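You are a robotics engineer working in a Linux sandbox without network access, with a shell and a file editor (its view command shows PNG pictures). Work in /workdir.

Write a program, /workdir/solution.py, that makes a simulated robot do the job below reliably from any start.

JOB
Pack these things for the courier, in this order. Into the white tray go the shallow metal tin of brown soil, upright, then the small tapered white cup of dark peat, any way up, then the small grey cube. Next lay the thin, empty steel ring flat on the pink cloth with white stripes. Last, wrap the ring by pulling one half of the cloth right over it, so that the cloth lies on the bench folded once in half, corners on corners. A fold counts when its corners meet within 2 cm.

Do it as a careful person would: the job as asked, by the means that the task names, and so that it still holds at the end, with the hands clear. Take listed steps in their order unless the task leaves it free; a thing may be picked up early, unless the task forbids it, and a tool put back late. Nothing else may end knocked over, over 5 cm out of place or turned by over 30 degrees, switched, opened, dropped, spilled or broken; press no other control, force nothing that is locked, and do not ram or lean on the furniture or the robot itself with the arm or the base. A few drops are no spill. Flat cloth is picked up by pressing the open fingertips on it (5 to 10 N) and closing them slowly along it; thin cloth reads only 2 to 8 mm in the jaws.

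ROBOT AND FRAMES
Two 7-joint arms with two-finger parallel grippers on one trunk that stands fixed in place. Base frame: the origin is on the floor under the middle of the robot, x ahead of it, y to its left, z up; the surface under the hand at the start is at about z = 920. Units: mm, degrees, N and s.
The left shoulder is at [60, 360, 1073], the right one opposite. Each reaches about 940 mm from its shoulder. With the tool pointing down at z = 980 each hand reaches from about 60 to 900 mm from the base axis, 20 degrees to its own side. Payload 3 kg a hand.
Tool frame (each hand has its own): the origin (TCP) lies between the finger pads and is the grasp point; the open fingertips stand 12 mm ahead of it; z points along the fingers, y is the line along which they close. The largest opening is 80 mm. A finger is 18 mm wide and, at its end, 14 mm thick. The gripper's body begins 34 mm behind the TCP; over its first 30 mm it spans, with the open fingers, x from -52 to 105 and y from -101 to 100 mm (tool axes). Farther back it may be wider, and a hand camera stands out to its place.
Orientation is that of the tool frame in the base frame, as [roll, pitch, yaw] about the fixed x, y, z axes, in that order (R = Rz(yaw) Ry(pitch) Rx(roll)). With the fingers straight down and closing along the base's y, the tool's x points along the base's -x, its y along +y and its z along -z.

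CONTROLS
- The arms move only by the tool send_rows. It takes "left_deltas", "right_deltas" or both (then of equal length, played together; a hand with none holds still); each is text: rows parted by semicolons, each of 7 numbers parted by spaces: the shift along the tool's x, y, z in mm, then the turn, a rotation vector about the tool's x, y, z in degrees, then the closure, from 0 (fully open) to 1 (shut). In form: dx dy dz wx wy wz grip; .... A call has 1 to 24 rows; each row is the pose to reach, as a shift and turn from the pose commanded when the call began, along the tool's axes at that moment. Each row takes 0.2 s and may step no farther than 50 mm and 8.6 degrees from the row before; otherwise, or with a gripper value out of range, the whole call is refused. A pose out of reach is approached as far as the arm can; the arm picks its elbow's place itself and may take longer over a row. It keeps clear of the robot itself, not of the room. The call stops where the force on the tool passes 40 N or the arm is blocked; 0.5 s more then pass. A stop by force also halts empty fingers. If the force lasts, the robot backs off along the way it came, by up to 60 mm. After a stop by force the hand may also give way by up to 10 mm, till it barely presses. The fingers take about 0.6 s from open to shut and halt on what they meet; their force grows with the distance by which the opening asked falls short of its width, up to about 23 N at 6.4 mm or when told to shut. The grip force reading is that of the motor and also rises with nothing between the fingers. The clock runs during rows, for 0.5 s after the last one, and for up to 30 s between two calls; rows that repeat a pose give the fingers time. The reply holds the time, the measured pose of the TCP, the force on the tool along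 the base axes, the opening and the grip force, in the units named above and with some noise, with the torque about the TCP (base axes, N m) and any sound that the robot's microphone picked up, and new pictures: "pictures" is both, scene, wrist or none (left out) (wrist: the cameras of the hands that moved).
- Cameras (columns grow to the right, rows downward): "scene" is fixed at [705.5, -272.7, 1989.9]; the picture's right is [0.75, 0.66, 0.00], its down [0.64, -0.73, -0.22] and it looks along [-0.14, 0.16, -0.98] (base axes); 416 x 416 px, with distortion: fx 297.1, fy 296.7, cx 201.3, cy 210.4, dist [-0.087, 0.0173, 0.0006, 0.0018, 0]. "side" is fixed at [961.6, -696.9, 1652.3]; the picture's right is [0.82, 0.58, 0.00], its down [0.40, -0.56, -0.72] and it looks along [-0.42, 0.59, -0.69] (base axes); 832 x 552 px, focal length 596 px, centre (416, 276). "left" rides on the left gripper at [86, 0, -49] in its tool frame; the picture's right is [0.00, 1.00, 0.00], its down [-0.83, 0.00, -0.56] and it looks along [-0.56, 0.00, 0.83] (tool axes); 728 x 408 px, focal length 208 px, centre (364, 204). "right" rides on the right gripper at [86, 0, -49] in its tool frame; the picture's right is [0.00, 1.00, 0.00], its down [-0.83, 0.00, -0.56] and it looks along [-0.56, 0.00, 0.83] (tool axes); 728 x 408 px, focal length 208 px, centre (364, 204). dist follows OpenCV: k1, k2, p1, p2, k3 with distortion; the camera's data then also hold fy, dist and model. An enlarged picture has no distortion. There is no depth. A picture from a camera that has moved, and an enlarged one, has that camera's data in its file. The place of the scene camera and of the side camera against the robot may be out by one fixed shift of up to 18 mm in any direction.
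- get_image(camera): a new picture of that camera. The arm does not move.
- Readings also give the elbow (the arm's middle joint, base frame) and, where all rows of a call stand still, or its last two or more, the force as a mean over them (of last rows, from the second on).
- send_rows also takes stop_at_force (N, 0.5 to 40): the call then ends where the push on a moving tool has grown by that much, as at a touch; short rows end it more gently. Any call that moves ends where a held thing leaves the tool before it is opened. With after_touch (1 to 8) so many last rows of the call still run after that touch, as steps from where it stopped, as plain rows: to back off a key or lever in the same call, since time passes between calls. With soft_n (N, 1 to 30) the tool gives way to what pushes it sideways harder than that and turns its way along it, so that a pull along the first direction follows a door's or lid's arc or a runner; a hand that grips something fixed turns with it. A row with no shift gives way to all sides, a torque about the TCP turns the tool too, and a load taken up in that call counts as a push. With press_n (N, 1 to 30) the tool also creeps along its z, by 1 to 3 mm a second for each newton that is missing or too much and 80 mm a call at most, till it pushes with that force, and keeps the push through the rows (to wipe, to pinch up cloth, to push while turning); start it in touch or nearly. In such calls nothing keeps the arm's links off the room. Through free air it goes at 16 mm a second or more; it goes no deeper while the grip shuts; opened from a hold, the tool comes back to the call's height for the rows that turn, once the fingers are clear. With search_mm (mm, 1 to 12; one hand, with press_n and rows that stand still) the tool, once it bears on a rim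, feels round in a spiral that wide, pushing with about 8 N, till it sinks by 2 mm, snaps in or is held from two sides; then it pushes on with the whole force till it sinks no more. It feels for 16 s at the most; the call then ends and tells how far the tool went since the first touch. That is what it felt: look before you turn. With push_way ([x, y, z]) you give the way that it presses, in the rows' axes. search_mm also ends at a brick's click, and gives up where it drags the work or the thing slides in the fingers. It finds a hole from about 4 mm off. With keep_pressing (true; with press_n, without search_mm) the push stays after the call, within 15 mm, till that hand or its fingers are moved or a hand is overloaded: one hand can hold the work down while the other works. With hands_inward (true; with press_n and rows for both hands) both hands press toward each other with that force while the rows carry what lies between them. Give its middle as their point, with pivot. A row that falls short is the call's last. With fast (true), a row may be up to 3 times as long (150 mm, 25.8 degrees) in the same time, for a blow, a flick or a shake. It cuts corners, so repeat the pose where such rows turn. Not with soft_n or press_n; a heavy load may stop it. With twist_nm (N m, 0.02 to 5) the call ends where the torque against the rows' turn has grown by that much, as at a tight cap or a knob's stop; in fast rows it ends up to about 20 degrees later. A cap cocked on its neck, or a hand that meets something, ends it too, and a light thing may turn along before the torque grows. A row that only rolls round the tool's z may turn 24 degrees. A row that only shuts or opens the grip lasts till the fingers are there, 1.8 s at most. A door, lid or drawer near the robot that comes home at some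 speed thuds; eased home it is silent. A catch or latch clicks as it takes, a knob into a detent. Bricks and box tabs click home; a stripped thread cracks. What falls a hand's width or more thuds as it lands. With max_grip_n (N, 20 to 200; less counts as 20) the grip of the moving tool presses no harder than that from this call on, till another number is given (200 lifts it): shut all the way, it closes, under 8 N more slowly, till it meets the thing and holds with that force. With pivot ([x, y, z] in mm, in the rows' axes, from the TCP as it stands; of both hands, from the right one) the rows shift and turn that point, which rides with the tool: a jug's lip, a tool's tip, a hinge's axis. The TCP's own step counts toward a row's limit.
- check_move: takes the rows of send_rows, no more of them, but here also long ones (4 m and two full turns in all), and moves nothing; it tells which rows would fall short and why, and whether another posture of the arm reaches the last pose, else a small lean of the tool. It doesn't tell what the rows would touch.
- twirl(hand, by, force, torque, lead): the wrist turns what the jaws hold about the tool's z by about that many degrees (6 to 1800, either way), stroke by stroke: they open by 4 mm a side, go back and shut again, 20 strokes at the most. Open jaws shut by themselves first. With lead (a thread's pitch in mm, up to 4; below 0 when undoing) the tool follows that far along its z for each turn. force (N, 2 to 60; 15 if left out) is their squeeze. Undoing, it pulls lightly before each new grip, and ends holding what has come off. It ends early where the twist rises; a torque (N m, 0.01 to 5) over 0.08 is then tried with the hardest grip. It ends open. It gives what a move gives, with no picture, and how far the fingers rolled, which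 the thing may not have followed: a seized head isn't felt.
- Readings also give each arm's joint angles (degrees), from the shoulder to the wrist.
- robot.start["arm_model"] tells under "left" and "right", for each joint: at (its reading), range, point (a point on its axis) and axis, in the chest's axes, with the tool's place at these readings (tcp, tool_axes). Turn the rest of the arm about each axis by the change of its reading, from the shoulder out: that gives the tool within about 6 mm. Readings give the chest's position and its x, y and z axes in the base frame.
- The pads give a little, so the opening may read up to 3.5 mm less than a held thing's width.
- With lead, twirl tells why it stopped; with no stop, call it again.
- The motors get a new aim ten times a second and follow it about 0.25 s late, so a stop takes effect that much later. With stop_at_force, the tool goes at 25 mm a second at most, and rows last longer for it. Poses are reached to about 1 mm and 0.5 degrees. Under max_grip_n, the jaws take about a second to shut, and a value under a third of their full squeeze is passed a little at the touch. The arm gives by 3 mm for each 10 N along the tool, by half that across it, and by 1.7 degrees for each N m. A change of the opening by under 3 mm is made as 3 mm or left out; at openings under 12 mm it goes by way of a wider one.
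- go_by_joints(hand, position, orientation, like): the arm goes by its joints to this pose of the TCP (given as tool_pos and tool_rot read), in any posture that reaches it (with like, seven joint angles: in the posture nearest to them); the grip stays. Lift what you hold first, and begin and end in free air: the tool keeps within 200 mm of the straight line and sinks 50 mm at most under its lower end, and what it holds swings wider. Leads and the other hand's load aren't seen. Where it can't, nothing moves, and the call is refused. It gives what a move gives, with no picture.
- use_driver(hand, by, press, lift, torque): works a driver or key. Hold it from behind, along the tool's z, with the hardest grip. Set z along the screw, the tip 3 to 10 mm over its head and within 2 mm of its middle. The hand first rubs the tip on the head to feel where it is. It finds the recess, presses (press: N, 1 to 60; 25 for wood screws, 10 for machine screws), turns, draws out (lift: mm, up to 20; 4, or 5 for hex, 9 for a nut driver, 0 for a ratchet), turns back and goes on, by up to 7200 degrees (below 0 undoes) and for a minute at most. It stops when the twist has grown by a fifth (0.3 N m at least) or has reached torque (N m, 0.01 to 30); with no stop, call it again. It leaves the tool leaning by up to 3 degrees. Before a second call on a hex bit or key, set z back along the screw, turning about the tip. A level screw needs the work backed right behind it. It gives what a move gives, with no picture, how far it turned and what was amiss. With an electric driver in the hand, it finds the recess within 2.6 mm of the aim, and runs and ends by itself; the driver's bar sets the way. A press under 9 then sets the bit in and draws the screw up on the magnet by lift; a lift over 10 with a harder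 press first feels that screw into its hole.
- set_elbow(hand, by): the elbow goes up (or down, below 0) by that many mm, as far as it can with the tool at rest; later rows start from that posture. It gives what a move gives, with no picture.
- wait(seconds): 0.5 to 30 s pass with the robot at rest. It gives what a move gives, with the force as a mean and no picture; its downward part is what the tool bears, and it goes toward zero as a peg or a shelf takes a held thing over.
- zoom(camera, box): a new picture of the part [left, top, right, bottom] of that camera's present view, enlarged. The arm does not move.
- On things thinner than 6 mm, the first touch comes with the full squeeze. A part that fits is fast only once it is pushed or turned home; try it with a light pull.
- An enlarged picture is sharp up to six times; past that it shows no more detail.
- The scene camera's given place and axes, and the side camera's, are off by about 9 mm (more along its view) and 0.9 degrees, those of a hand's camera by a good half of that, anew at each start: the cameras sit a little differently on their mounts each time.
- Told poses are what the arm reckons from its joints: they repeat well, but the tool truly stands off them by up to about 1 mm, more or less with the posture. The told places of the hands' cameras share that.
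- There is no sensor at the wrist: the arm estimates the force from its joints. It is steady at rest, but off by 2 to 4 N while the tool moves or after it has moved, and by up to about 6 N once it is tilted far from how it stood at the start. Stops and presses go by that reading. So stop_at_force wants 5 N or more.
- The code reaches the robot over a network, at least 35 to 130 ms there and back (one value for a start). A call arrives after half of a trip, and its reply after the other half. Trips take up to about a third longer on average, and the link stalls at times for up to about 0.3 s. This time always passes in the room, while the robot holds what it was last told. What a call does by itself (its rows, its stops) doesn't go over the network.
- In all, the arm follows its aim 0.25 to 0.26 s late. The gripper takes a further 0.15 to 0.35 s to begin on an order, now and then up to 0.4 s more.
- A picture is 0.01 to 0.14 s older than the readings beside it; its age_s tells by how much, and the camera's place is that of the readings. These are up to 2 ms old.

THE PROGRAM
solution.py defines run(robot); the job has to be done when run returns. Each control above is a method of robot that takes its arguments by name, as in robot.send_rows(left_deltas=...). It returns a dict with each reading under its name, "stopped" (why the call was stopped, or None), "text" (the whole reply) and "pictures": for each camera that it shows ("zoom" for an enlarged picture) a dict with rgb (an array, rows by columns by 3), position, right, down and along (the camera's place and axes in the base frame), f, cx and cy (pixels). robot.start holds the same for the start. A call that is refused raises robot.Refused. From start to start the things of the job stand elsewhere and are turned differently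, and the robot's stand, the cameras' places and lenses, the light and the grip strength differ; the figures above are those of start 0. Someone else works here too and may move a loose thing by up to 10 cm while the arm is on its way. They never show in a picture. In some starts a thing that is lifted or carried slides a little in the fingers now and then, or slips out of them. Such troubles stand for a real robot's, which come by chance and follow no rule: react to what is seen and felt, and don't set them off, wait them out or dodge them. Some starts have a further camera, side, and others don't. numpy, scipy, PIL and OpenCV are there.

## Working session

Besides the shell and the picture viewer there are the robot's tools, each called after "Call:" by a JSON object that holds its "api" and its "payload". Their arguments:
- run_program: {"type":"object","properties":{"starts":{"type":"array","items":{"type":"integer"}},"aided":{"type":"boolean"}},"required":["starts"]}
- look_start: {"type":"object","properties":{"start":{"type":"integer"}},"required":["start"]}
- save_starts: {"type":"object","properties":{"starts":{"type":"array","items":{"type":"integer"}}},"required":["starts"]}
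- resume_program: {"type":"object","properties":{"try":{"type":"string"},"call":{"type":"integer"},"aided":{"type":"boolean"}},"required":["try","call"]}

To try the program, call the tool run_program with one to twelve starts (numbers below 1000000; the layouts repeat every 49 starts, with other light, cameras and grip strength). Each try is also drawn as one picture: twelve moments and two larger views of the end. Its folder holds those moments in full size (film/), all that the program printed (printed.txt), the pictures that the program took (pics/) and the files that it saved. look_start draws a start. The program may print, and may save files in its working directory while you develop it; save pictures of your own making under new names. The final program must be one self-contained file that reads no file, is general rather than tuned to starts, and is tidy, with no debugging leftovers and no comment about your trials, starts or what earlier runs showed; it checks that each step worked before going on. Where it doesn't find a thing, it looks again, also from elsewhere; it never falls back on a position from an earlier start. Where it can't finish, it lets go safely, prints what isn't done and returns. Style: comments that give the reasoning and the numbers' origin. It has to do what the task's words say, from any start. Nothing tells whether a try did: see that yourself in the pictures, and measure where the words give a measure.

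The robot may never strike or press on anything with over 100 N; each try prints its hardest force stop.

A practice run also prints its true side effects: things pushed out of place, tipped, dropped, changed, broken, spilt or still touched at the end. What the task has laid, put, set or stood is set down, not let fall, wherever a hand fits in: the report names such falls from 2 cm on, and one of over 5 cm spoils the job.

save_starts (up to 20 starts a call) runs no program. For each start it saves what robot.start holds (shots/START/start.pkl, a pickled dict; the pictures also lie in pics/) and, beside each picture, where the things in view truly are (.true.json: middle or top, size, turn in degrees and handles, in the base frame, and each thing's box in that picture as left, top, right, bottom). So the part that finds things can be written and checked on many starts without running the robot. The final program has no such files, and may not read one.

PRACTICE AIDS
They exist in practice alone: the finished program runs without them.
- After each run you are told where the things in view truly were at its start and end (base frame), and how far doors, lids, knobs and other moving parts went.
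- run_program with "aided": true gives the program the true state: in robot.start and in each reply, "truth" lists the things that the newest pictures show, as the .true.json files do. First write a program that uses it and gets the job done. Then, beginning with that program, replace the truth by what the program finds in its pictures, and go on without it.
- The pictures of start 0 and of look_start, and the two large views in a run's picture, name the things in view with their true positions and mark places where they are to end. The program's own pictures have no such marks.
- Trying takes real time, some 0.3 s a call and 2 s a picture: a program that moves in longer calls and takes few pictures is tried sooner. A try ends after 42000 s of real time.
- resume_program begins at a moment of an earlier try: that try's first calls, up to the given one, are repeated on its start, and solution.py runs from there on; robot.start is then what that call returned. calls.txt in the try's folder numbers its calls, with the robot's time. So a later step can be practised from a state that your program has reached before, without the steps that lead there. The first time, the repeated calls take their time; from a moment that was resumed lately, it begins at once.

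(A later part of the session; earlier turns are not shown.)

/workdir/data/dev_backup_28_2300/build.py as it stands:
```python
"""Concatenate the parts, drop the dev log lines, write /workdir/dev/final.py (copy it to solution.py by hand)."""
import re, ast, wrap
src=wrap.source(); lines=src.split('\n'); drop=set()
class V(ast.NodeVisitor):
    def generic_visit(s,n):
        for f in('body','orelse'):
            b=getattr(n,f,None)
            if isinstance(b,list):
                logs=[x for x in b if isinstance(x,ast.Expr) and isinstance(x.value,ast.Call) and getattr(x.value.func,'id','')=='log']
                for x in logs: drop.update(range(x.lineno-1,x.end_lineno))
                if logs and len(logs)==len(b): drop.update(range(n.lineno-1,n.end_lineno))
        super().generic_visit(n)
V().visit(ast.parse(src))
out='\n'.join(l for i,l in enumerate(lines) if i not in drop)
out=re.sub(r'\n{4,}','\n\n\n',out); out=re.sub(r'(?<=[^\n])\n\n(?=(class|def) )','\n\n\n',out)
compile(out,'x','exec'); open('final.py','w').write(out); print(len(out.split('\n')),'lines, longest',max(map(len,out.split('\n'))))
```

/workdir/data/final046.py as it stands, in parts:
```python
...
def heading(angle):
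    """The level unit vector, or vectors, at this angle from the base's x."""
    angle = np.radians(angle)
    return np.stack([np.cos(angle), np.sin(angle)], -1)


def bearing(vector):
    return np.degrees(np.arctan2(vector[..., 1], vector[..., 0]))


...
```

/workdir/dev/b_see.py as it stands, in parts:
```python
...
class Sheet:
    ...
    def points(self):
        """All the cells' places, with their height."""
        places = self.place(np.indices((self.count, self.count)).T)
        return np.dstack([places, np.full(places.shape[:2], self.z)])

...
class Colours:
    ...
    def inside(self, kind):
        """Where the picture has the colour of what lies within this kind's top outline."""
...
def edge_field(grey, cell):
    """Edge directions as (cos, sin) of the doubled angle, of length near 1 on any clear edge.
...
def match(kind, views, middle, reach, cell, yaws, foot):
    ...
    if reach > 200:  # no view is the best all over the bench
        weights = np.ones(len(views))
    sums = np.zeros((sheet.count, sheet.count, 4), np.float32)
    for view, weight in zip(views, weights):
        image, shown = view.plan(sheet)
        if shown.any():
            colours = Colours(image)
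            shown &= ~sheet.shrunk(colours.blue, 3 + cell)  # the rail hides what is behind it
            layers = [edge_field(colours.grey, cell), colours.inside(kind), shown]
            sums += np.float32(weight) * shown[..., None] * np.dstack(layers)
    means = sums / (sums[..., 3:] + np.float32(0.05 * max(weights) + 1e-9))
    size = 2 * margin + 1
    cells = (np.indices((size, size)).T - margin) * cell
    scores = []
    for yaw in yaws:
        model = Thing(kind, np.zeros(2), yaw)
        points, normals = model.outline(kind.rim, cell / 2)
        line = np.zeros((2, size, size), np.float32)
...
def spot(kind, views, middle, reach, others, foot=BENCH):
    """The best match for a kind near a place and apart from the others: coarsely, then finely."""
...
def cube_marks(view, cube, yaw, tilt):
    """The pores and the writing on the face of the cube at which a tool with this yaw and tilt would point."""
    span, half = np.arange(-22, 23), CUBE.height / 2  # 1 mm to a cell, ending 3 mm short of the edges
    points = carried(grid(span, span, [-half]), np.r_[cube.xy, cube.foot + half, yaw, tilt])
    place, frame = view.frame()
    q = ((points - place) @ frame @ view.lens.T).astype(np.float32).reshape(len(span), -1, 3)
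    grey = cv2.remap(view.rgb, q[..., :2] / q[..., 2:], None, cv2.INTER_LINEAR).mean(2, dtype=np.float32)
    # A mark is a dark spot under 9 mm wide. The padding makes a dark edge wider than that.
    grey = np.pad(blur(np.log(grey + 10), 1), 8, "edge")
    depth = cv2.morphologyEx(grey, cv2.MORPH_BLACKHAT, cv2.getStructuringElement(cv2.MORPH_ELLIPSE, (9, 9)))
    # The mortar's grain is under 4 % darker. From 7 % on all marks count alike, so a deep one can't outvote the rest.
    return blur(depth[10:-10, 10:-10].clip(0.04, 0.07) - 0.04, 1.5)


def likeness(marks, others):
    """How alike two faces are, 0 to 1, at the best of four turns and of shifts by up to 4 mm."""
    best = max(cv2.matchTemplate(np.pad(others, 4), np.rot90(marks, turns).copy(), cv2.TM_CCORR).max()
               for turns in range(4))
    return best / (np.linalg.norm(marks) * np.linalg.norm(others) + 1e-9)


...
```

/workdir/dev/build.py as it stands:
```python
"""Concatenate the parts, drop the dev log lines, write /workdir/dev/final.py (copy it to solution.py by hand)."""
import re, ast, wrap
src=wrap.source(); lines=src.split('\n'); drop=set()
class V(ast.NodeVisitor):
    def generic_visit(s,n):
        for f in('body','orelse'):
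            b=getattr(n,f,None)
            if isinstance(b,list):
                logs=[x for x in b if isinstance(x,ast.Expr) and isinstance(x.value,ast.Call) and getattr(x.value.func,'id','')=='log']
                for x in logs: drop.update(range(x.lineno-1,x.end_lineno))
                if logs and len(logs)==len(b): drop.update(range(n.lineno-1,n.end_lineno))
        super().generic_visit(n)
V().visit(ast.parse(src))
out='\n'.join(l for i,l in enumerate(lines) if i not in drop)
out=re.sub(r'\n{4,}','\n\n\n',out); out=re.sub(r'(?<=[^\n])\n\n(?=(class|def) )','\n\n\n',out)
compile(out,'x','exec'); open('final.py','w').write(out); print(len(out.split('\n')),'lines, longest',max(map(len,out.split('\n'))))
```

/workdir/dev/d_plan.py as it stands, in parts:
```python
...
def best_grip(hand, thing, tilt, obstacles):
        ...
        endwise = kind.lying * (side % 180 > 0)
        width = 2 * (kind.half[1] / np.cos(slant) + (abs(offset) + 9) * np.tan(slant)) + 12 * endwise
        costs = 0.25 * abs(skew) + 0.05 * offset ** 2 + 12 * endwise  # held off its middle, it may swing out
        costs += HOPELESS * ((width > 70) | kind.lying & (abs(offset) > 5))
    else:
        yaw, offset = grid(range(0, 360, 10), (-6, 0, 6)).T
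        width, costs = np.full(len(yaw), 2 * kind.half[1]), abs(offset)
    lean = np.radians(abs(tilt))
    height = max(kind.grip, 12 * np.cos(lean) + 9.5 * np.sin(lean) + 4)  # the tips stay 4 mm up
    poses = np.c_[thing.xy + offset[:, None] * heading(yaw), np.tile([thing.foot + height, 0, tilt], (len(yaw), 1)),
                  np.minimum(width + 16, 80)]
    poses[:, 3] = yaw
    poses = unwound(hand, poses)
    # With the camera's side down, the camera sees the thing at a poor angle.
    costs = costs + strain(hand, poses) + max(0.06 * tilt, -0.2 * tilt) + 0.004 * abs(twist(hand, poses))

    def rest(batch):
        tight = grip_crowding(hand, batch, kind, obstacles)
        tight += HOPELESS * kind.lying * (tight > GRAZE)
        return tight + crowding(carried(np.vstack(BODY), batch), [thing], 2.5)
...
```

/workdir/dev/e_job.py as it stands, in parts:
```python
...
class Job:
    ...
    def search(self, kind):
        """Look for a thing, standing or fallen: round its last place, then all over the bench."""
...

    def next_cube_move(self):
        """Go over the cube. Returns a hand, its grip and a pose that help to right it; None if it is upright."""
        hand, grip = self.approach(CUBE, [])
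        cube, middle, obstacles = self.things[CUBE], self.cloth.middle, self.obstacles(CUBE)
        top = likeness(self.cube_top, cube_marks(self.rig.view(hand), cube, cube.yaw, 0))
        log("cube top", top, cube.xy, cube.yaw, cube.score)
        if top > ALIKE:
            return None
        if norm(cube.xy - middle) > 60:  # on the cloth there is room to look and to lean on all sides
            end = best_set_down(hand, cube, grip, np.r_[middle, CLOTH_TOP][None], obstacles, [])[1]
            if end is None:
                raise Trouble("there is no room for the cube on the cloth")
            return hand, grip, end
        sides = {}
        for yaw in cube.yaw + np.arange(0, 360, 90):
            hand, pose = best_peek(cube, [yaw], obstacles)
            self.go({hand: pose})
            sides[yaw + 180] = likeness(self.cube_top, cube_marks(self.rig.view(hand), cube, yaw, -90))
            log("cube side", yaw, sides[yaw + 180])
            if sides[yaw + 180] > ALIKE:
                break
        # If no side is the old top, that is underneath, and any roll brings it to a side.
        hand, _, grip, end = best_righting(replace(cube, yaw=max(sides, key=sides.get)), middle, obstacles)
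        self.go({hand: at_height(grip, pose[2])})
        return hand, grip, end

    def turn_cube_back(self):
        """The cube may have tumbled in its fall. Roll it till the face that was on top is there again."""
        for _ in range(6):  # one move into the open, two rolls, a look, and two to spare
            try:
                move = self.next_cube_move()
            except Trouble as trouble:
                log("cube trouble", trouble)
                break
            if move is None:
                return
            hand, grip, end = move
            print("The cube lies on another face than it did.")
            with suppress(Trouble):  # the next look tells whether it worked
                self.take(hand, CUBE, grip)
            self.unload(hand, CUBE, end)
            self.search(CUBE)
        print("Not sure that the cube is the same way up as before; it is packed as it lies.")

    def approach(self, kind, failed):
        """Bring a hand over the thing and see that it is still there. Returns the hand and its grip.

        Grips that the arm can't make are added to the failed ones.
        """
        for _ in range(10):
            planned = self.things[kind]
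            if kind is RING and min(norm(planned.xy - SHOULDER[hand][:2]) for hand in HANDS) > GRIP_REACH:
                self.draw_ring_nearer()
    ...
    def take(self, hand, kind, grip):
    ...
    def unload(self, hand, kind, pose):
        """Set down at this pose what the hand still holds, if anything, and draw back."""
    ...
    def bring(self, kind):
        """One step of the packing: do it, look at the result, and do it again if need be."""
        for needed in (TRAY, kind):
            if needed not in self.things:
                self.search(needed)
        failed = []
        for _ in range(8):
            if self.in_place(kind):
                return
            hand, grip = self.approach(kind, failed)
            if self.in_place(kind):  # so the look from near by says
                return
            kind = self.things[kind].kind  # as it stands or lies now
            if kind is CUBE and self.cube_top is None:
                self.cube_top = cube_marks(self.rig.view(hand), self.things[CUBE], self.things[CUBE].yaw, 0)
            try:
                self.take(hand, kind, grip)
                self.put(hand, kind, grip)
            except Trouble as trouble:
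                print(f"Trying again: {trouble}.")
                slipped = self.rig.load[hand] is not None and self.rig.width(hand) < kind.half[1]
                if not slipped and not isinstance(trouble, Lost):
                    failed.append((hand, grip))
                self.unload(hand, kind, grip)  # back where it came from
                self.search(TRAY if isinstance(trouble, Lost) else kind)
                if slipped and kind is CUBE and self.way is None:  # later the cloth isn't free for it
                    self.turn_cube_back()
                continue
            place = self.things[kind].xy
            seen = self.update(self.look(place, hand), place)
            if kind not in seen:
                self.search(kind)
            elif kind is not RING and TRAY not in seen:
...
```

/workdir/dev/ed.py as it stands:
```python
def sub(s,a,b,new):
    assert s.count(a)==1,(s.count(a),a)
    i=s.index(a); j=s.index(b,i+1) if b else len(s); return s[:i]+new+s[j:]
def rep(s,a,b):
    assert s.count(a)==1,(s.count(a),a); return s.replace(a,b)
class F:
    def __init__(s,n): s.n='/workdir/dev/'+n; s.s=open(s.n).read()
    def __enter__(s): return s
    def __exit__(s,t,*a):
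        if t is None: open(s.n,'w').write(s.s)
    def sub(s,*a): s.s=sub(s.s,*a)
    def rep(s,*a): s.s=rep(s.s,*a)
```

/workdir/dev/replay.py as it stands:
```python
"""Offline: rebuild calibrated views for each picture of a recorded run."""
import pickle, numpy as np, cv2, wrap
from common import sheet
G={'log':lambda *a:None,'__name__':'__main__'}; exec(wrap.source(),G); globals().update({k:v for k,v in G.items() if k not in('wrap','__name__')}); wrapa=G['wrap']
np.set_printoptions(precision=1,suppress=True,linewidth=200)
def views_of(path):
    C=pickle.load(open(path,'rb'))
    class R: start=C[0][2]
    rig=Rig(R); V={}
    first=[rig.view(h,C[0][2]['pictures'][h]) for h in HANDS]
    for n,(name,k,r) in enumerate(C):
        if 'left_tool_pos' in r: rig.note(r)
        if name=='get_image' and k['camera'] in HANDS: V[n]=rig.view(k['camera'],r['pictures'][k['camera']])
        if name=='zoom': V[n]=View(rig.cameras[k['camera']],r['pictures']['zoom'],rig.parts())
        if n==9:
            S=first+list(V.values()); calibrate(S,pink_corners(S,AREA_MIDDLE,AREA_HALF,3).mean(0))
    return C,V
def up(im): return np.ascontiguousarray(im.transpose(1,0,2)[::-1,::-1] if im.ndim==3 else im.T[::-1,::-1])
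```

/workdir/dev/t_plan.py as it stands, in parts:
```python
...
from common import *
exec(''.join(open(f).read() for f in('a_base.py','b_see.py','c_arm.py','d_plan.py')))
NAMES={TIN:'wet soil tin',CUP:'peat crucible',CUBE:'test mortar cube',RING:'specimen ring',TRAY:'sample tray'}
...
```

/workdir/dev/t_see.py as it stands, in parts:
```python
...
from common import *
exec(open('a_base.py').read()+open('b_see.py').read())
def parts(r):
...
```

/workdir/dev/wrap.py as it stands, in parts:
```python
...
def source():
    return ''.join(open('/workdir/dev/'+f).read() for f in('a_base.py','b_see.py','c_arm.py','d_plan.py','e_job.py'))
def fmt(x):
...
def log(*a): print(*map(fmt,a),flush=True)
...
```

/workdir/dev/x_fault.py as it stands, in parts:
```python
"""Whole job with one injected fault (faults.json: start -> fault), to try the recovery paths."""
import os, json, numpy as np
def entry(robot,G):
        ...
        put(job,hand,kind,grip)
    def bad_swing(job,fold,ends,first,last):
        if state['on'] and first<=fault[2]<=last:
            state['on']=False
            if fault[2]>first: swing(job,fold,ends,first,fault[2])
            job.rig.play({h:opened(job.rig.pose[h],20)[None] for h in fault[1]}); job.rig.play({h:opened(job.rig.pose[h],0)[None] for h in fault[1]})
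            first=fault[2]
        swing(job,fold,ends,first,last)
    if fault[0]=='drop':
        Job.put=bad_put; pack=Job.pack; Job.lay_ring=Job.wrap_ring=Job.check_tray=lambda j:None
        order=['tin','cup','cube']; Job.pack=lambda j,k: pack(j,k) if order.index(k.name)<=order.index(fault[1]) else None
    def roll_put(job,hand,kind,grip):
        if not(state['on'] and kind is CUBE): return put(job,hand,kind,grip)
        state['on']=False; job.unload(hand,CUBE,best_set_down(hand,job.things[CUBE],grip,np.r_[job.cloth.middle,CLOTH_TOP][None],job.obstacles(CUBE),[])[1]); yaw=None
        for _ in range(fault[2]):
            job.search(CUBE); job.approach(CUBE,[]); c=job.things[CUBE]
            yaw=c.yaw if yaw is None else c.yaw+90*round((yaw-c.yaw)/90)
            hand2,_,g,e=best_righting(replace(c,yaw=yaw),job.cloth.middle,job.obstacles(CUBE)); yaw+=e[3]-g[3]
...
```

```bash
cd /workdir/dev; cat > /tmp/e3.py <<'E'
from ed import F
with F('b_see.py') as f:
    f.rep('''            layers = [edge_field(colours.grey, cell), colours.inside(kind), shown]
''','''            if kind is CUBE:  # it is as bright as the cloth, and would have no edge against it
                colours.grey[colours.pink] /= 3
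            layers = [edge_field(colours.grey, cell), colours.inside(kind), shown]
''')
    f.rep('''    span, half = np.arange(-22, 23)''','''    cube = spot(CUBE, [view], cube.xy, 4, [], cube.foot)  # fitted to this view alone, the camera's errors cancel
    span, half = np.arange(-22, 23)''')
with F('d_plan.py') as f:
    f.rep('''    height = max(kind.grip, 12 * np.cos(lean) + 9.5 * np.sin(lean) + 4)  # the tips stay 4 mm up
    poses = np.c_[thing.xy + offset[:, None] * heading(yaw), np.tile([thing.foot + height, 0, tilt], (len(yaw), 1)),
                  np.minimum(width + 16, 80)]
''','''    floor = thing.foot
    # The cube is tall enough to be taken over the tray's rim, where the jaws can't catch the wall along with it.
    if kind is CUBE and any(isinstance(tray, Thing) and tray.kind is TRAY and tray.gap(thing.points()).min() < 25
                            for tray in obstacles):
        floor = BENCH + TRAY.height
    z = max(thing.foot + kind.grip, floor + 12 * np.cos(lean) + 9.5 * np.sin(lean) + 4)  # the tips stay 4 mm up
    poses = np.c_[thing.xy + offset[:, None] * heading(yaw), np.tile([z, 0, tilt], (len(yaw), 1)),
                  np.minimum(width + 16, 80)]
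''')
with F('e_job.py') as f:
    f.rep('''    def next_cube_move(self):''','''    def next_cube_move(self, failed):''')
    f.rep('''self.approach(CUBE, [])''','''self.approach(CUBE, failed)''')
    f.sub('''        for _ in range(6):  # one move into''','''    def approach(''','''        failed = []
        for _ in range(7):  # a move into the open, two rolls, the last look, and three to spare
            try:
                move = self.next_cube_move(failed)
            except Trouble as trouble:
                log("cube trouble", trouble)
                break
            if move is None:
                return
            hand, grip, end = move
            print("The cube lies on another face than it did.")
            try:
                self.take(hand, CUBE, grip)
            except Trouble:
                failed.append((hand, grip))
            self.unload(hand, CUBE, end)
            self.search(CUBE)
        print("Not sure that the cube is the same way up as before; it is packed as it lies.")

''')
E
PYTHONPATH=. python /tmp/e3.py; cat > t_pore8.py <<'E'
import glob
from replay import *
for p in sorted(glob.glob('/workdir/data/runs/047*.pkl')):
    C,V=views_of(p); ref=None; out=[]
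    for n,v in V.items():
        if C[n][0]!='get_image' or n<20 or C[n+1][0]=='zoom' or C[n+1][0]=='get_image': continue
        t=[t for t in C[n][2]['truth'] if t['name']=='test mortar cube'][0]; c=np.array(t['centre']); h=C[n][1]['camera']
        cube=spot(CUBE,[v],c[:2],10,[],BENCH if c[2]<948.5 else TRAY_FLOOR)
        if ref is None: ref=cube_marks(v,cube,cube.yaw,0); continue
        frame=Rotation.from_euler('xyz',C[n][2][h+'_tool_rot'],degrees=True).as_matrix(); yaw=bearing(frame[:2,1])-90
        if C[n-1][0]=='send_rows': out.append('%.2f'%likeness(ref,cube_marks(v,cube,yaw,-90)))
        else: out.append('| T%.2f(%d)'%(likeness(ref,cube_marks(v,cube,cube.yaw,0)),t['tilt']))
    print(p[-10:-4],*out,flush=True)
E
timeout 500 python t_pore8.py
```

```text
Traceback (most recent call last):
  File "/workdir/dev/t_pore8.py", line 10, in <module>
    frame=Rotation.from_euler('xyz',C[n][2][h+'_tool_rot'],degrees=True).as_matrix(); yaw=bearing(frame[:2,1])-90
                                    ~~~~~~~^^^^^^^^^^^^^^^
KeyError: 'left_tool_rot'
```

```bash
cd /workdir/dev; sed -i "s/frame=Rotation.*$/yaw=bearing(v.told[1][:2,0])-90/" t_pore8.py; timeout 550 python t_pore8.py
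```

```text
/047_2 | T0.69(88) | T0.62(90) 0.06 1.00 | T0.96(0)
/047_5 | T0.46(90) | T0.50(90) 0.97 | T0.94(0)
047_53 | T0.01(89) | T0.01(88) | T0.01(90) 0.99 | T0.98(0) | T0.98(0)
047_56 | T0.53(90) | T0.54(90) | T0.43(90) | T0.51(90) | T0.50(90) | T0.48(90) 0.46 0.58 0.97
047_58 | T0.32(180) 0.32 0.02 0.54 0.45 | T0.49(90) 0.38 0.61 0.98 | T0.94(0)
047_60 | T0.50(90) | T0.58(90) 0.33 0.43 0.60 0.99 | T0.96(0)
047_61 | T0.67(90) 0.98 0.55 0.39 0.43 | T1.00(0)
047_65 | T0.52(90) | T0.48(90) 0.27 0.49 0.66 0.97 | T0.64(90) 0.42 0.42 0.03 0.98 | T0.98(0)
```

```bash
cd /workdir/dev; python wrap.py && python build.py && python - <<'E'
import json
f={"56":["drop","cube",-12],"50":["drop","cube",-14,"full"],"49":["drop","cube",-10,"full"],"55":["drop","cube",-6,"full"],"63":["drop","cube",3,"full"],
   "76":["drop","cube",12,"full"],"84":["drop","cube",-16],"87":["drop","cube",-4],"83":["drop","cube",18],"70":["drop","cube",-20]}
json.dump(f,open('faults.json','w'))
s=open('x_fault.py').read()
s=s.replace("    if fault[0]=='drop':\n","    if fault[0]=='drop' and fault[-1]=='full': Job.put=bad_put\n    elif fault[0]=='drop':\n")
open('x_fault.py','w').write(s)
E
cat > t_cubelog.sh <<'E'
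for d in /workdir/runs/$1_start*; do s=${d##*start}; echo "== $s"; cp $d/calls.pkl /workdir/data/runs/$1_$s.pkl; sed -n '/^Done: the cup/,/^Done: the cube/p' $d/log.txt | grep -E "^cube|TRUTH (test|sample)|^Not|INJECTED|^Trying|shows|^width" | grep -v -E "TRUTH test mortar cube \[.* (9[5-9][0-9]|1[0-9][0-9][0-9])\. *\]" | sed -e 's/ *TRUTH test mortar//' -e 's/^cube side [-0-9.]* /s/' -e 's/^\(cube top [0-9.]*\).* /\1 sc/' | cut -c1-70 | tr '\n' ';'; echo; done
E
```

```text
frozen
1956 lines, longest 120
```

Call:
{"api": "run_program", "payload": {"starts": [56,50,49,55,63,76,84,87,83,70], "aided": true}}

```text
start 56: the program ran to its end; ended at 219 s after 138 calls; force stops 0; side effects: none; picture: runs/048_start56/film.png
truly, at the start (base frame, mm): wet soil tin middle [370.0, 146.0, 934.0], turned 5.0 degrees; sample tray middle [565.0, 207.0, 935.0], turned -84.0 degrees; peat crucible middle [322.0, 54.0, 940.0], turned 109.0 degrees; test mortar cube middle [415.0, 290.0, 945.0], turned -90.0 degrees; specimen ring middle [821.0, -251.0, 930.0], turned -172.0 degrees; dish cloth middle [511.0, -121.0, 921.0], its own corners [[355.0, 37.0, 921.0], [353.0, -265.0, 921.0], [657.0, -274.0, 921.0], [659.0, 29.0, 921.0]], 100% lying open; island right side top [600.0, -50.0, 920.0], turned -90.0 degrees; rubber bung middle [718.0, 240.0, 934.0], turned -90.0 degrees; red clay sample bag middle [870.0, 180.0, 929.0]
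truly, at the end (base frame, mm): wet soil tin middle [531.0, 204.0, 938.0], turned -9.0 degrees; sample tray middle [565.0, 207.0, 935.0], turned -84.0 degrees; peat crucible middle [602.0, 184.0, 944.0], turned 154.0 degrees; test mortar cube middle [580.0, 248.0, 949.0], turned -121.0 degrees; specimen ring middle [821.0, -251.0, 930.0], turned -172.0 degrees; dish cloth middle [510.0, -121.0, 921.0], its own corners [[354.0, 37.0, 921.0], [352.0, -265.0, 921.0], [656.0, -273.0, 921.0], [658.0, 29.0, 921.0]], 100% lying open; island right side top [600.0, -50.0, 920.0], turned -90.0 degrees; rubber bung middle [718.0, 240.0, 934.0], turned -90.0 degrees; red clay sample bag middle [870.0, 180.0, 929.0]
ok Done: finding the things.
 Done: the tin into the tray.
 Done: the cup into the tray.
 Trying again: injected drop.
 Done: the cube into the tray.
 Done: the ring onto the cloth.
 Done: the fold over the ring.
 Done: the last look at the tray.

start 50: the program ran to its end; ended at 277 s after 197 calls; force stops 0; side effects: none; picture: runs/048_start50/film.png
truly, at the start (base frame, mm): wet soil tin middle [386.0, 203.0, 934.0], turned 9.0 degrees; sample tray middle [569.0, 159.0, 935.0], turned 4.0 degrees; peat crucible middle [416.0, 130.0, 940.0], turned 168.0 degrees; test mortar cube middle [422.0, 290.0, 945.0], turned -90.0 degrees; specimen ring middle [817.0, 20.0, 930.0], turned -51.0 degrees; dish cloth middle [511.0, -121.0, 921.0], its own corners [[355.0, 37.0, 921.0], [353.0, -265.0, 921.0], [657.0, -274.0, 921.0], [659.0, 29.0, 921.0]], 100% lying open; island right side top [600.0, -50.0, 920.0], turned -90.0 degrees; rubber bung middle [725.0, 240.0, 934.0], turned -90.0 degrees; rubber stamp middle [930.0, -120.0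, 959.0], turned 0.0 degrees; red clay sample bag middle [870.0, 180.0, 929.0]
truly, at the end (base frame, mm): wet soil tin middle [559.0, 124.0, 938.0], turned 9.0 degrees; sample tray middle [569.0, 159.0, 935.0], turned 4.0 degrees; peat crucible middle [540.0, 191.0, 944.0], turned 120.0 degrees; test mortar cube middle [615.0, 174.0, 949.0], turned -88.0 degrees; specimen ring middle [540.0, -119.0, 931.0], turned -46.0 degrees; dish cloth middle [571.0, -119.0, 925.0], its own corners [[648.0, 34.0, 924.0], [640.0, -264.0, 924.0], [645.0, -268.0, 921.0], [644.0, 34.0, 921.0]], 51% lying open; island right side top [600.0, -50.0, 920.0], turned -90.0 degrees; rubber bung middle [725.0, 240.0, 934.0], turned -90.0 degrees; red clay sample bag middle [870.0, 180.0, 929.0]
truly, parts that move: core cabinet left drawer slides from 0 (shut) to 360 (open) mm: 0 at the start, 0 to 0 on the way, 0 at the end; core cabinet right drawer slides from 0 (shut) to 360 (open) mm: 0 at the start, 0 to 0 on the way, 0 at the end
ok Done: finding the things.
 Done: the tin into the tray.
 Done: the cup into the tray.
 Trying again: injected drop.
 Done: the cube into the tray.
 Done: the ring onto the cloth.
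 Done: the fold over the ring.
 Done: the last look at the tray.

start 49: the program ran to its end; ended at 184 s after 124 calls; force stops 0; side effects: none; picture: runs/048_start49/film.png
truly, at the start (base frame, mm): wet soil tin middle [763.0, 356.0, 934.0], turned -86.0 degrees; sample tray middle [783.0, 69.0, 935.0], turned 133.0 degrees; peat crucible middle [462.0, 81.0, 940.0], turned 17.0 degrees; test mortar cube middle [701.0, 192.0, 945.0], turned 165.0 degrees; specimen ring middle [659.0, -435.0, 930.0], turned -85.0 degrees; dish cloth middle [523.0, -129.0, 921.0], its own corners [[525.0, 94.0, 921.0], [310.0, -119.0, 921.0], [519.0, -339.0, 921.0], [734.0, -127.0, 921.0]], 100% lying open; island right side top [636.0, -141.0, 920.0], turned -135.0 degrees
truly, at the end (base frame, mm): wet soil tin middle [751.0, 57.0, 938.0], turned 5.0 degrees; sample tray middle [783.0, 69.0, 935.0], turned 133.0 degrees; peat crucible middle [794.0, 113.0, 944.0], turned 76.0 degrees; test mortar cube middle [825.0, 42.0, 949.0], turned 136.0 degrees; specimen ring middle [500.0, -148.0, 931.0], turned -83.0 degrees; dish cloth middle [481.0, -171.0, 925.0], its own corners [[320.0, -112.0, 925.0], [320.0, -112.0, 921.0], [530.0, -330.0, 921.0], [531.0, -322.0, 924.0]], 51% lying open; island right side top [636.0, -141.0, 920.0], turned -135.0 degrees; rubber bung middle [920.0, -15.0, 934.0], turned -135.0 degrees
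ok Done: finding the things.
 Done: the tin into the tray.
 Done: the cup into the tray.
 Trying again: a move was cut short (out of reach).
 Done: the cube into the tray.
 Done: the ring onto the cloth.
 Done: the fold over the ring.
 Done: the last look at the tray.

start 55: the program ran to its end; ended at 279 s after 177 calls; force stops 0; side effects: none; picture: runs/048_start55/film.png
truly, at the start (base frame, mm): wet soil tin middle [341.0, 278.0, 934.0], turned 123.0 degrees; sample tray middle [575.0, 180.0, 935.0], turned -90.0 degrees; peat crucible middle [321.0, 138.0, 940.0], turned 116.0 degrees; test mortar cube middle [431.0, 116.0, 945.0], turned -66.0 degrees; specimen ring middle [814.0, -5.0, 930.0], turned 180.0 degrees; dish cloth middle [511.0, -121.0, 921.0], its own corners [[355.0, 37.0, 921.0], [353.0, -265.0, 921.0], [657.0, -274.0, 921.0], [659.0, 29.0, 921.0]], 100% lying open; island right side top [600.0, -50.0, 920.0], turned -90.0 degrees; rubber bung middle [735.0, 240.0, 934.0], turned -90.0 degrees; rubber stamp middle [930.0, -120.0, 959.0], turned 0.0 degrees
truly, at the end (base frame, mm): wet soil tin middle [540.0, 168.0, 938.0], turned 109.0 degrees; sample tray middle [575.0, 180.0, 935.0], turned -90.0 degrees; peat crucible middle [606.0, 154.0, 944.0], turned 145.0 degrees; test mortar cube middle [589.0, 228.0, 949.0], turned -89.0 degrees; specimen ring middle [540.0, -119.0, 931.0], turned 179.0 degrees; dish cloth middle [572.0, -122.0, 925.0], its own corners [[649.0, 31.0, 923.0], [640.0, -268.0, 924.0], [646.0, -270.0, 921.0], [646.0, 31.0, 921.0]], 52% lying open; island right side top [600.0, -50.0, 920.0], turned -90.0 degrees; rubber bung middle [735.0, 240.0, 934.0], turned -90.0 degrees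; red clay sample bag middle [870.0, 180.0, 929.0]
truly, parts that move: core cabinet left drawer slides from 0 (shut) to 360 (open) mm: 0 at the start, 0 to 0 on the way, 0 at the end; core cabinet right drawer slides from 0 (shut) to 360 (open) mm: 0 at the start, 0 to 0 on the way, 0 at the end
ok Done: finding the things.
 Done: the tin into the tray.
 Done: the cup into the tray.
 Trying again: injected drop.
 Done: the cube into the tray.
 Done: the ring onto the cloth.
 Done: the fold over the ring.
 Done: the last look at the tray.

start 63: the program ran to its end; ended at 272 s after 181 calls; force stops 0; side effects: none; picture: runs/048_start63/film.png
truly, at the start (base frame, mm): wet soil tin middle [454.0, 220.0, 934.0], turned -78.0 degrees; sample tray middle [615.0, 222.0, 935.0], turned 85.0 degrees; peat crucible middle [379.0, 135.0, 940.0], turned -58.0 degrees; test mortar cube middle [472.0, 340.0, 945.0], turned -90.0 degrees; specimen ring middle [820.0, -98.0, 930.0], turned 96.0 degrees; dish cloth middle [561.0, -71.0, 921.0], its own corners [[405.0, 88.0, 921.0], [403.0, -215.0, 921.0], [707.0, -223.0, 921.0], [709.0, 79.0, 921.0]], 100% lying open; island right side top [650.0, 0.0, 920.0], turned -90.0 degrees; rubber bung middle [775.0, 290.0, 934.0], turned -90.0 degrees
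truly, at the end (base frame, mm): wet soil tin middle [581.0, 211.0, 938.0], turned -123.0 degrees; sample tray middle [615.0, 222.0, 935.0], turned 85.0 degrees; peat crucible middle [644.0, 194.0, 944.0], turned -28.0 degrees; test mortar cube middle [634.0, 271.0, 949.0], turned -89.0 degrees; specimen ring middle [524.0, -68.0, 931.0], turned 102.0 degrees; dish cloth middle [491.0, -70.0, 925.0], its own corners [[419.0, 86.0, 921.0], [417.0, -216.0, 921.0], [412.0, -214.0, 925.0], [425.0, 84.0, 924.0]], 50% lying open; island right side top [650.0, 0.0, 920.0], turned -90.0 degrees; rubber bung middle [792.0, 312.0, 934.0], turned -77.0 degrees; red clay sample bag middle [920.0, 230.0, 929.0]
truly, parts that move: core cabinet left drawer slides from 0 (shut) to 360 (open) mm: 0 at the start, 0 to 0 on the way, 0 at the end; core cabinet right drawer slides from 0 (shut) to 360 (open) mm: 0 at the start, 0 to 0 on the way, 0 at the end
ok Done: finding the things.
 Done: the tin into the tray.
 Done: the cup into the tray.
 Trying again: injected drop.
 Done: the cube into the tray.
 Done: the ring onto the cloth.
 Done: the fold over the ring.
 Done: the last look at the tray.

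start 76: the program ran to its end; ended at 273 s after 180 calls; force stops 0; side effects: none; picture: runs/048_start76/film.png
truly, at the start (base frame, mm): wet soil tin middle [442.0, 91.0, 934.0], turned -74.0 degrees; sample tray middle [580.0, 63.0, 935.0], turned -90.0 degrees; peat crucible middle [365.0, -13.0, 940.0], turned 75.0 degrees; test mortar cube middle [375.0, 398.0, 945.0], turned 72.0 degrees; specimen ring middle [726.0, 0.0, 930.0], turned -89.0 degrees; dish cloth middle [561.0, -221.0, 921.0], its own corners [[405.0, -63.0, 921.0], [403.0, -365.0, 921.0], [707.0, -374.0, 921.0], [709.0, -71.0, 921.0]], 100% lying open; island right side top [650.0, -150.0, 920.0], turned -90.0 degrees; rubber bung middle [740.0, 123.0, 934.0], turned -90.0 degrees
truly, at the end (base frame, mm): wet soil tin middle [546.0, 57.0, 938.0], turned -75.0 degrees; sample tray middle [580.0, 63.0, 935.0], turned -90.0 degrees; peat crucible middle [612.0, 36.0, 944.0], turned 31.0 degrees; test mortar cube middle [602.0, 111.0, 949.0], turned 178.0 degrees; specimen ring middle [523.0, -218.0, 931.0], turned -90.0 degrees; dish cloth middle [490.0, -219.0, 925.0], its own corners [[419.0, -61.0, 921.0], [414.0, -363.0, 921.0], [412.0, -363.0, 926.0], [423.0, -67.0, 924.0]], 51% lying open; island right side top [650.0, -150.0, 920.0], turned -90.0 degrees; rubber bung middle [741.0, 133.0, 934.0], turned -86.0 degrees; red clay sample bag middle [920.0, 80.0, 929.0]
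truly, parts that move: core cabinet left drawer slides from 0 (shut) to 360 (open) mm: 0 at the start, 0 to 0 on the way, 0 at the end; core cabinet right drawer slides from 0 (shut) to 360 (open) mm: 0 at the start, 0 to 0 on the way, 0 at the end
ok Done: finding the things.
 Done: the tin into the tray.
 Done: the cup into the tray.
 Trying again: injected drop.
 Done: the cube into the tray.
 Done: the ring onto the cloth.
 Done: the fold over the ring.
 Done: the last look at the tray.

start 84: the program ran to its end; ended at 123 s after 92 calls; force stops 0; side effects: none; picture: runs/048_start84/film.png
truly, at the start (base frame, mm): wet soil tin middle [624.0, 247.0, 934.0], turned 125.0 degrees; sample tray middle [731.0, 112.0, 935.0], turned -143.0 degrees; peat crucible middle [561.0, 177.0, 940.0], turned 179.0 degrees; test mortar cube middle [724.0, 321.0, 945.0], turned 85.0 degrees; specimen ring middle [713.0, -243.0, 930.0], turned -10.0 degrees; dish cloth middle [523.0, -58.0, 921.0], its own corners [[525.0, 164.0, 921.0], [310.0, -48.0, 921.0], [519.0, -269.0, 921.0], [734.0, -57.0, 921.0]], 100% lying open; island right side top [636.0, -71.0, 920.0], turned -135.0 degrees; rubber stamp middle [820.0, -354.0, 959.0], turned -45.0 degrees
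truly, at the end (base frame, mm): wet soil tin middle [742.0, 77.0, 938.0], turned 65.0 degrees; sample tray middle [731.0, 112.0, 935.0], turned -143.0 degrees; peat crucible middle [690.0, 124.0, 944.0], turned 165.0 degrees; test mortar cube middle [731.0, 186.0, 964.0], turned 66.0 degrees; specimen ring middle [713.0, -243.0, 930.0], turned -10.0 degrees; dish cloth middle [523.0, -58.0, 921.0], its own corners [[525.0, 164.0, 921.0], [310.0, -48.0, 921.0], [519.0, -269.0, 921.0], [734.0, -57.0, 921.0]], 100% lying open; island right side top [636.0, -71.0, 920.0], turned -135.0 degrees; rubber stamp middle [820.0, -354.0, 959.0], turned -45.0 degrees; index card middle [891.0, -481.0, 921.0], turned -45.0 degrees
ok Done: finding the things.
 Done: the tin into the tray.
 Done: the cup into the tray.
 Trying again: injected drop.
 Not done: the cube into the tray; the ring onto the cloth; the fold over the ring; the last look at the tray. Reason: the cube is not to be seen.

start 87: the program ran to its end; ended at 140 s after 84 calls; force stops 0; side effects: none; picture: runs/048_start87/film.png
truly, at the start (base frame, mm): wet soil tin middle [527.0, 152.0, 934.0], turned -54.0 degrees; sample tray middle [779.0, 41.0, 935.0], turned -135.0 degrees; peat crucible middle [684.0, 166.0, 940.0], turned 95.0 degrees; test mortar cube middle [668.0, 278.0, 945.0], turned 4.0 degrees; specimen ring middle [621.0, -339.0, 930.0], turned 99.0 degrees; dish cloth middle [523.0, -129.0, 921.0], its own corners [[525.0, 94.0, 921.0], [310.0, -119.0, 921.0], [519.0, -339.0, 921.0], [734.0, -127.0, 921.0]], 100% lying open; island right side top [636.0, -141.0, 920.0], turned -135.0 degrees; rubber stamp middle [820.0, -424.0, 959.0], turned -45.0 degrees
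truly, at the end (base frame, mm): wet soil tin middle [746.0, 58.0, 938.0], turned -69.0 degrees; sample tray middle [779.0, 41.0, 935.0], turned -135.0 degrees; peat crucible middle [784.0, 2.0, 944.0], turned -70.0 degrees; test mortar cube middle [804.0, 87.0, 949.0], turned -146.0 degrees; specimen ring middle [621.0, -339.0, 930.0], turned 99.0 degrees; dish cloth middle [523.0, -129.0, 921.0], its own corners [[525.0, 94.0, 921.0], [310.0, -119.0, 921.0], [519.0, -339.0, 921.0], [734.0, -127.0, 921.0]], 100% lying open; island right side top [636.0, -141.0, 920.0], turned -135.0 degrees; rubber bung middle [935.0, -30.0, 934.0], turned -135.0 degrees; red clay sample bag middle [990.0, -170.0, 929.0]
ok Done: finding the things.
 Done: the tin into the tray.
 Done: the cup into the tray.
 Trying again: a move was cut short (out of reach).
 Done: the cube into the tray.
 Done: the ring onto the cloth.
 Done: the fold over the ring.
 Done: the last look at the tray.

start 83: the program ran to its end; ended at 231 s after 155 calls; force stops 0; side effects: none; picture: runs/048_start83/film.png
truly, at the start (base frame, mm): wet soil tin middle [330.0, 265.0, 934.0], turned -75.0 degrees; sample tray middle [535.0, 146.0, 935.0], turned -83.0 degrees; peat crucible middle [322.0, 100.0, 940.0], turned -177.0 degrees; test mortar cube middle [341.0, 503.0, 945.0], turned 84.0 degrees; specimen ring middle [732.0, 19.0, 930.0], turned 86.0 degrees; dish cloth middle [511.0, -121.0, 921.0], its own corners [[355.0, 37.0, 921.0], [353.0, -265.0, 921.0], [657.0, -274.0, 921.0], [659.0, 29.0, 921.0]], 100% lying open; island right side top [600.0, -50.0, 920.0], turned -90.0 degrees; rubber bung middle [713.0, 240.0, 934.0], turned -90.0 degrees
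truly, at the end (base frame, mm): wet soil tin middle [504.0, 130.0, 938.0], turned -75.0 degrees; sample tray middle [535.0, 146.0, 935.0], turned -83.0 degrees; peat crucible middle [572.0, 126.0, 944.0], turned -147.0 degrees; test mortar cube middle [543.0, 197.0, 949.0], turned -89.0 degrees; specimen ring middle [732.0, 19.0, 930.0], turned 86.0 degrees; dish cloth middle [511.0, -122.0, 921.0], its own corners [[356.0, 37.0, 921.0], [353.0, -266.0, 921.0], [657.0, -274.0, 921.0], [660.0, 29.0, 921.0]], 100% lying open; island right side top [600.0, -50.0, 920.0], turned -90.0 degrees; rubber bung middle [713.0, 240.0, 934.0], turned -90.0 degrees; red clay sample bag middle [870.0, 180.0, 929.0]
ok Done: finding the things.
 Done: the tin into the tray.
 Done: the cup into the tray.
 Trying again: injected drop.
 Done: the cube into the tray.
 Done: the ring onto the cloth.
 Done: the fold over the ring.
 Done: the last look at the tray.

start 70: the program ran to its end; ended at 201 s after 133 calls; force stops 0; side effects: none; picture: runs/048_start70/film.png
truly, at the start (base frame, mm): wet soil tin middle [377.0, 262.0, 934.0], turned -156.0 degrees; sample tray middle [539.0, 69.0, 935.0], turned 75.0 degrees; peat crucible middle [370.0, 46.0, 940.0], turned 150.0 degrees; test mortar cube middle [367.0, 371.0, 945.0], turned -29.0 degrees; specimen ring middle [844.0, -150.0, 930.0], turned -63.0 degrees; dish cloth middle [561.0, -221.0, 921.0], its own corners [[405.0, -63.0, 921.0], [403.0, -365.0, 921.0], [707.0, -374.0, 921.0], [709.0, -71.0, 921.0]], 100% lying open; island right side top [650.0, -150.0, 920.0], turned -90.0 degrees; rubber bung middle [766.0, 140.0, 934.0], turned -90.0 degrees
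truly, at the end (base frame, mm): wet soil tin middle [564.0, 43.0, 938.0], turned 160.0 degrees; sample tray middle [539.0, 69.0, 935.0], turned 75.0 degrees; peat crucible middle [489.0, 54.0, 944.0], turned 179.0 degrees; test mortar cube middle [544.0, 117.0, 949.0], turned -13.0 degrees; specimen ring middle [844.0, -150.0, 930.0], turned -63.0 degrees; dish cloth middle [560.0, -221.0, 921.0], its own corners [[404.0, -63.0, 921.0], [403.0, -365.0, 921.0], [706.0, -373.0, 921.0], [708.0, -71.0, 921.0]], 100% lying open; island right side top [650.0, -150.0, 920.0], turned -90.0 degrees; rubber bung middle [766.0, 140.0, 934.0], turned -90.0 degrees; red clay sample bag middle [920.0, 80.0, 929.0]
ok Done: finding the things.
 Done: the tin into the tray.
 Done: the cup into the tray.
 Trying again: injected drop.
 Done: the cube into the tray.
 Done: the ring onto the cloth.
 Done: the fold over the ring.
 Done: the last look at the tray.
```

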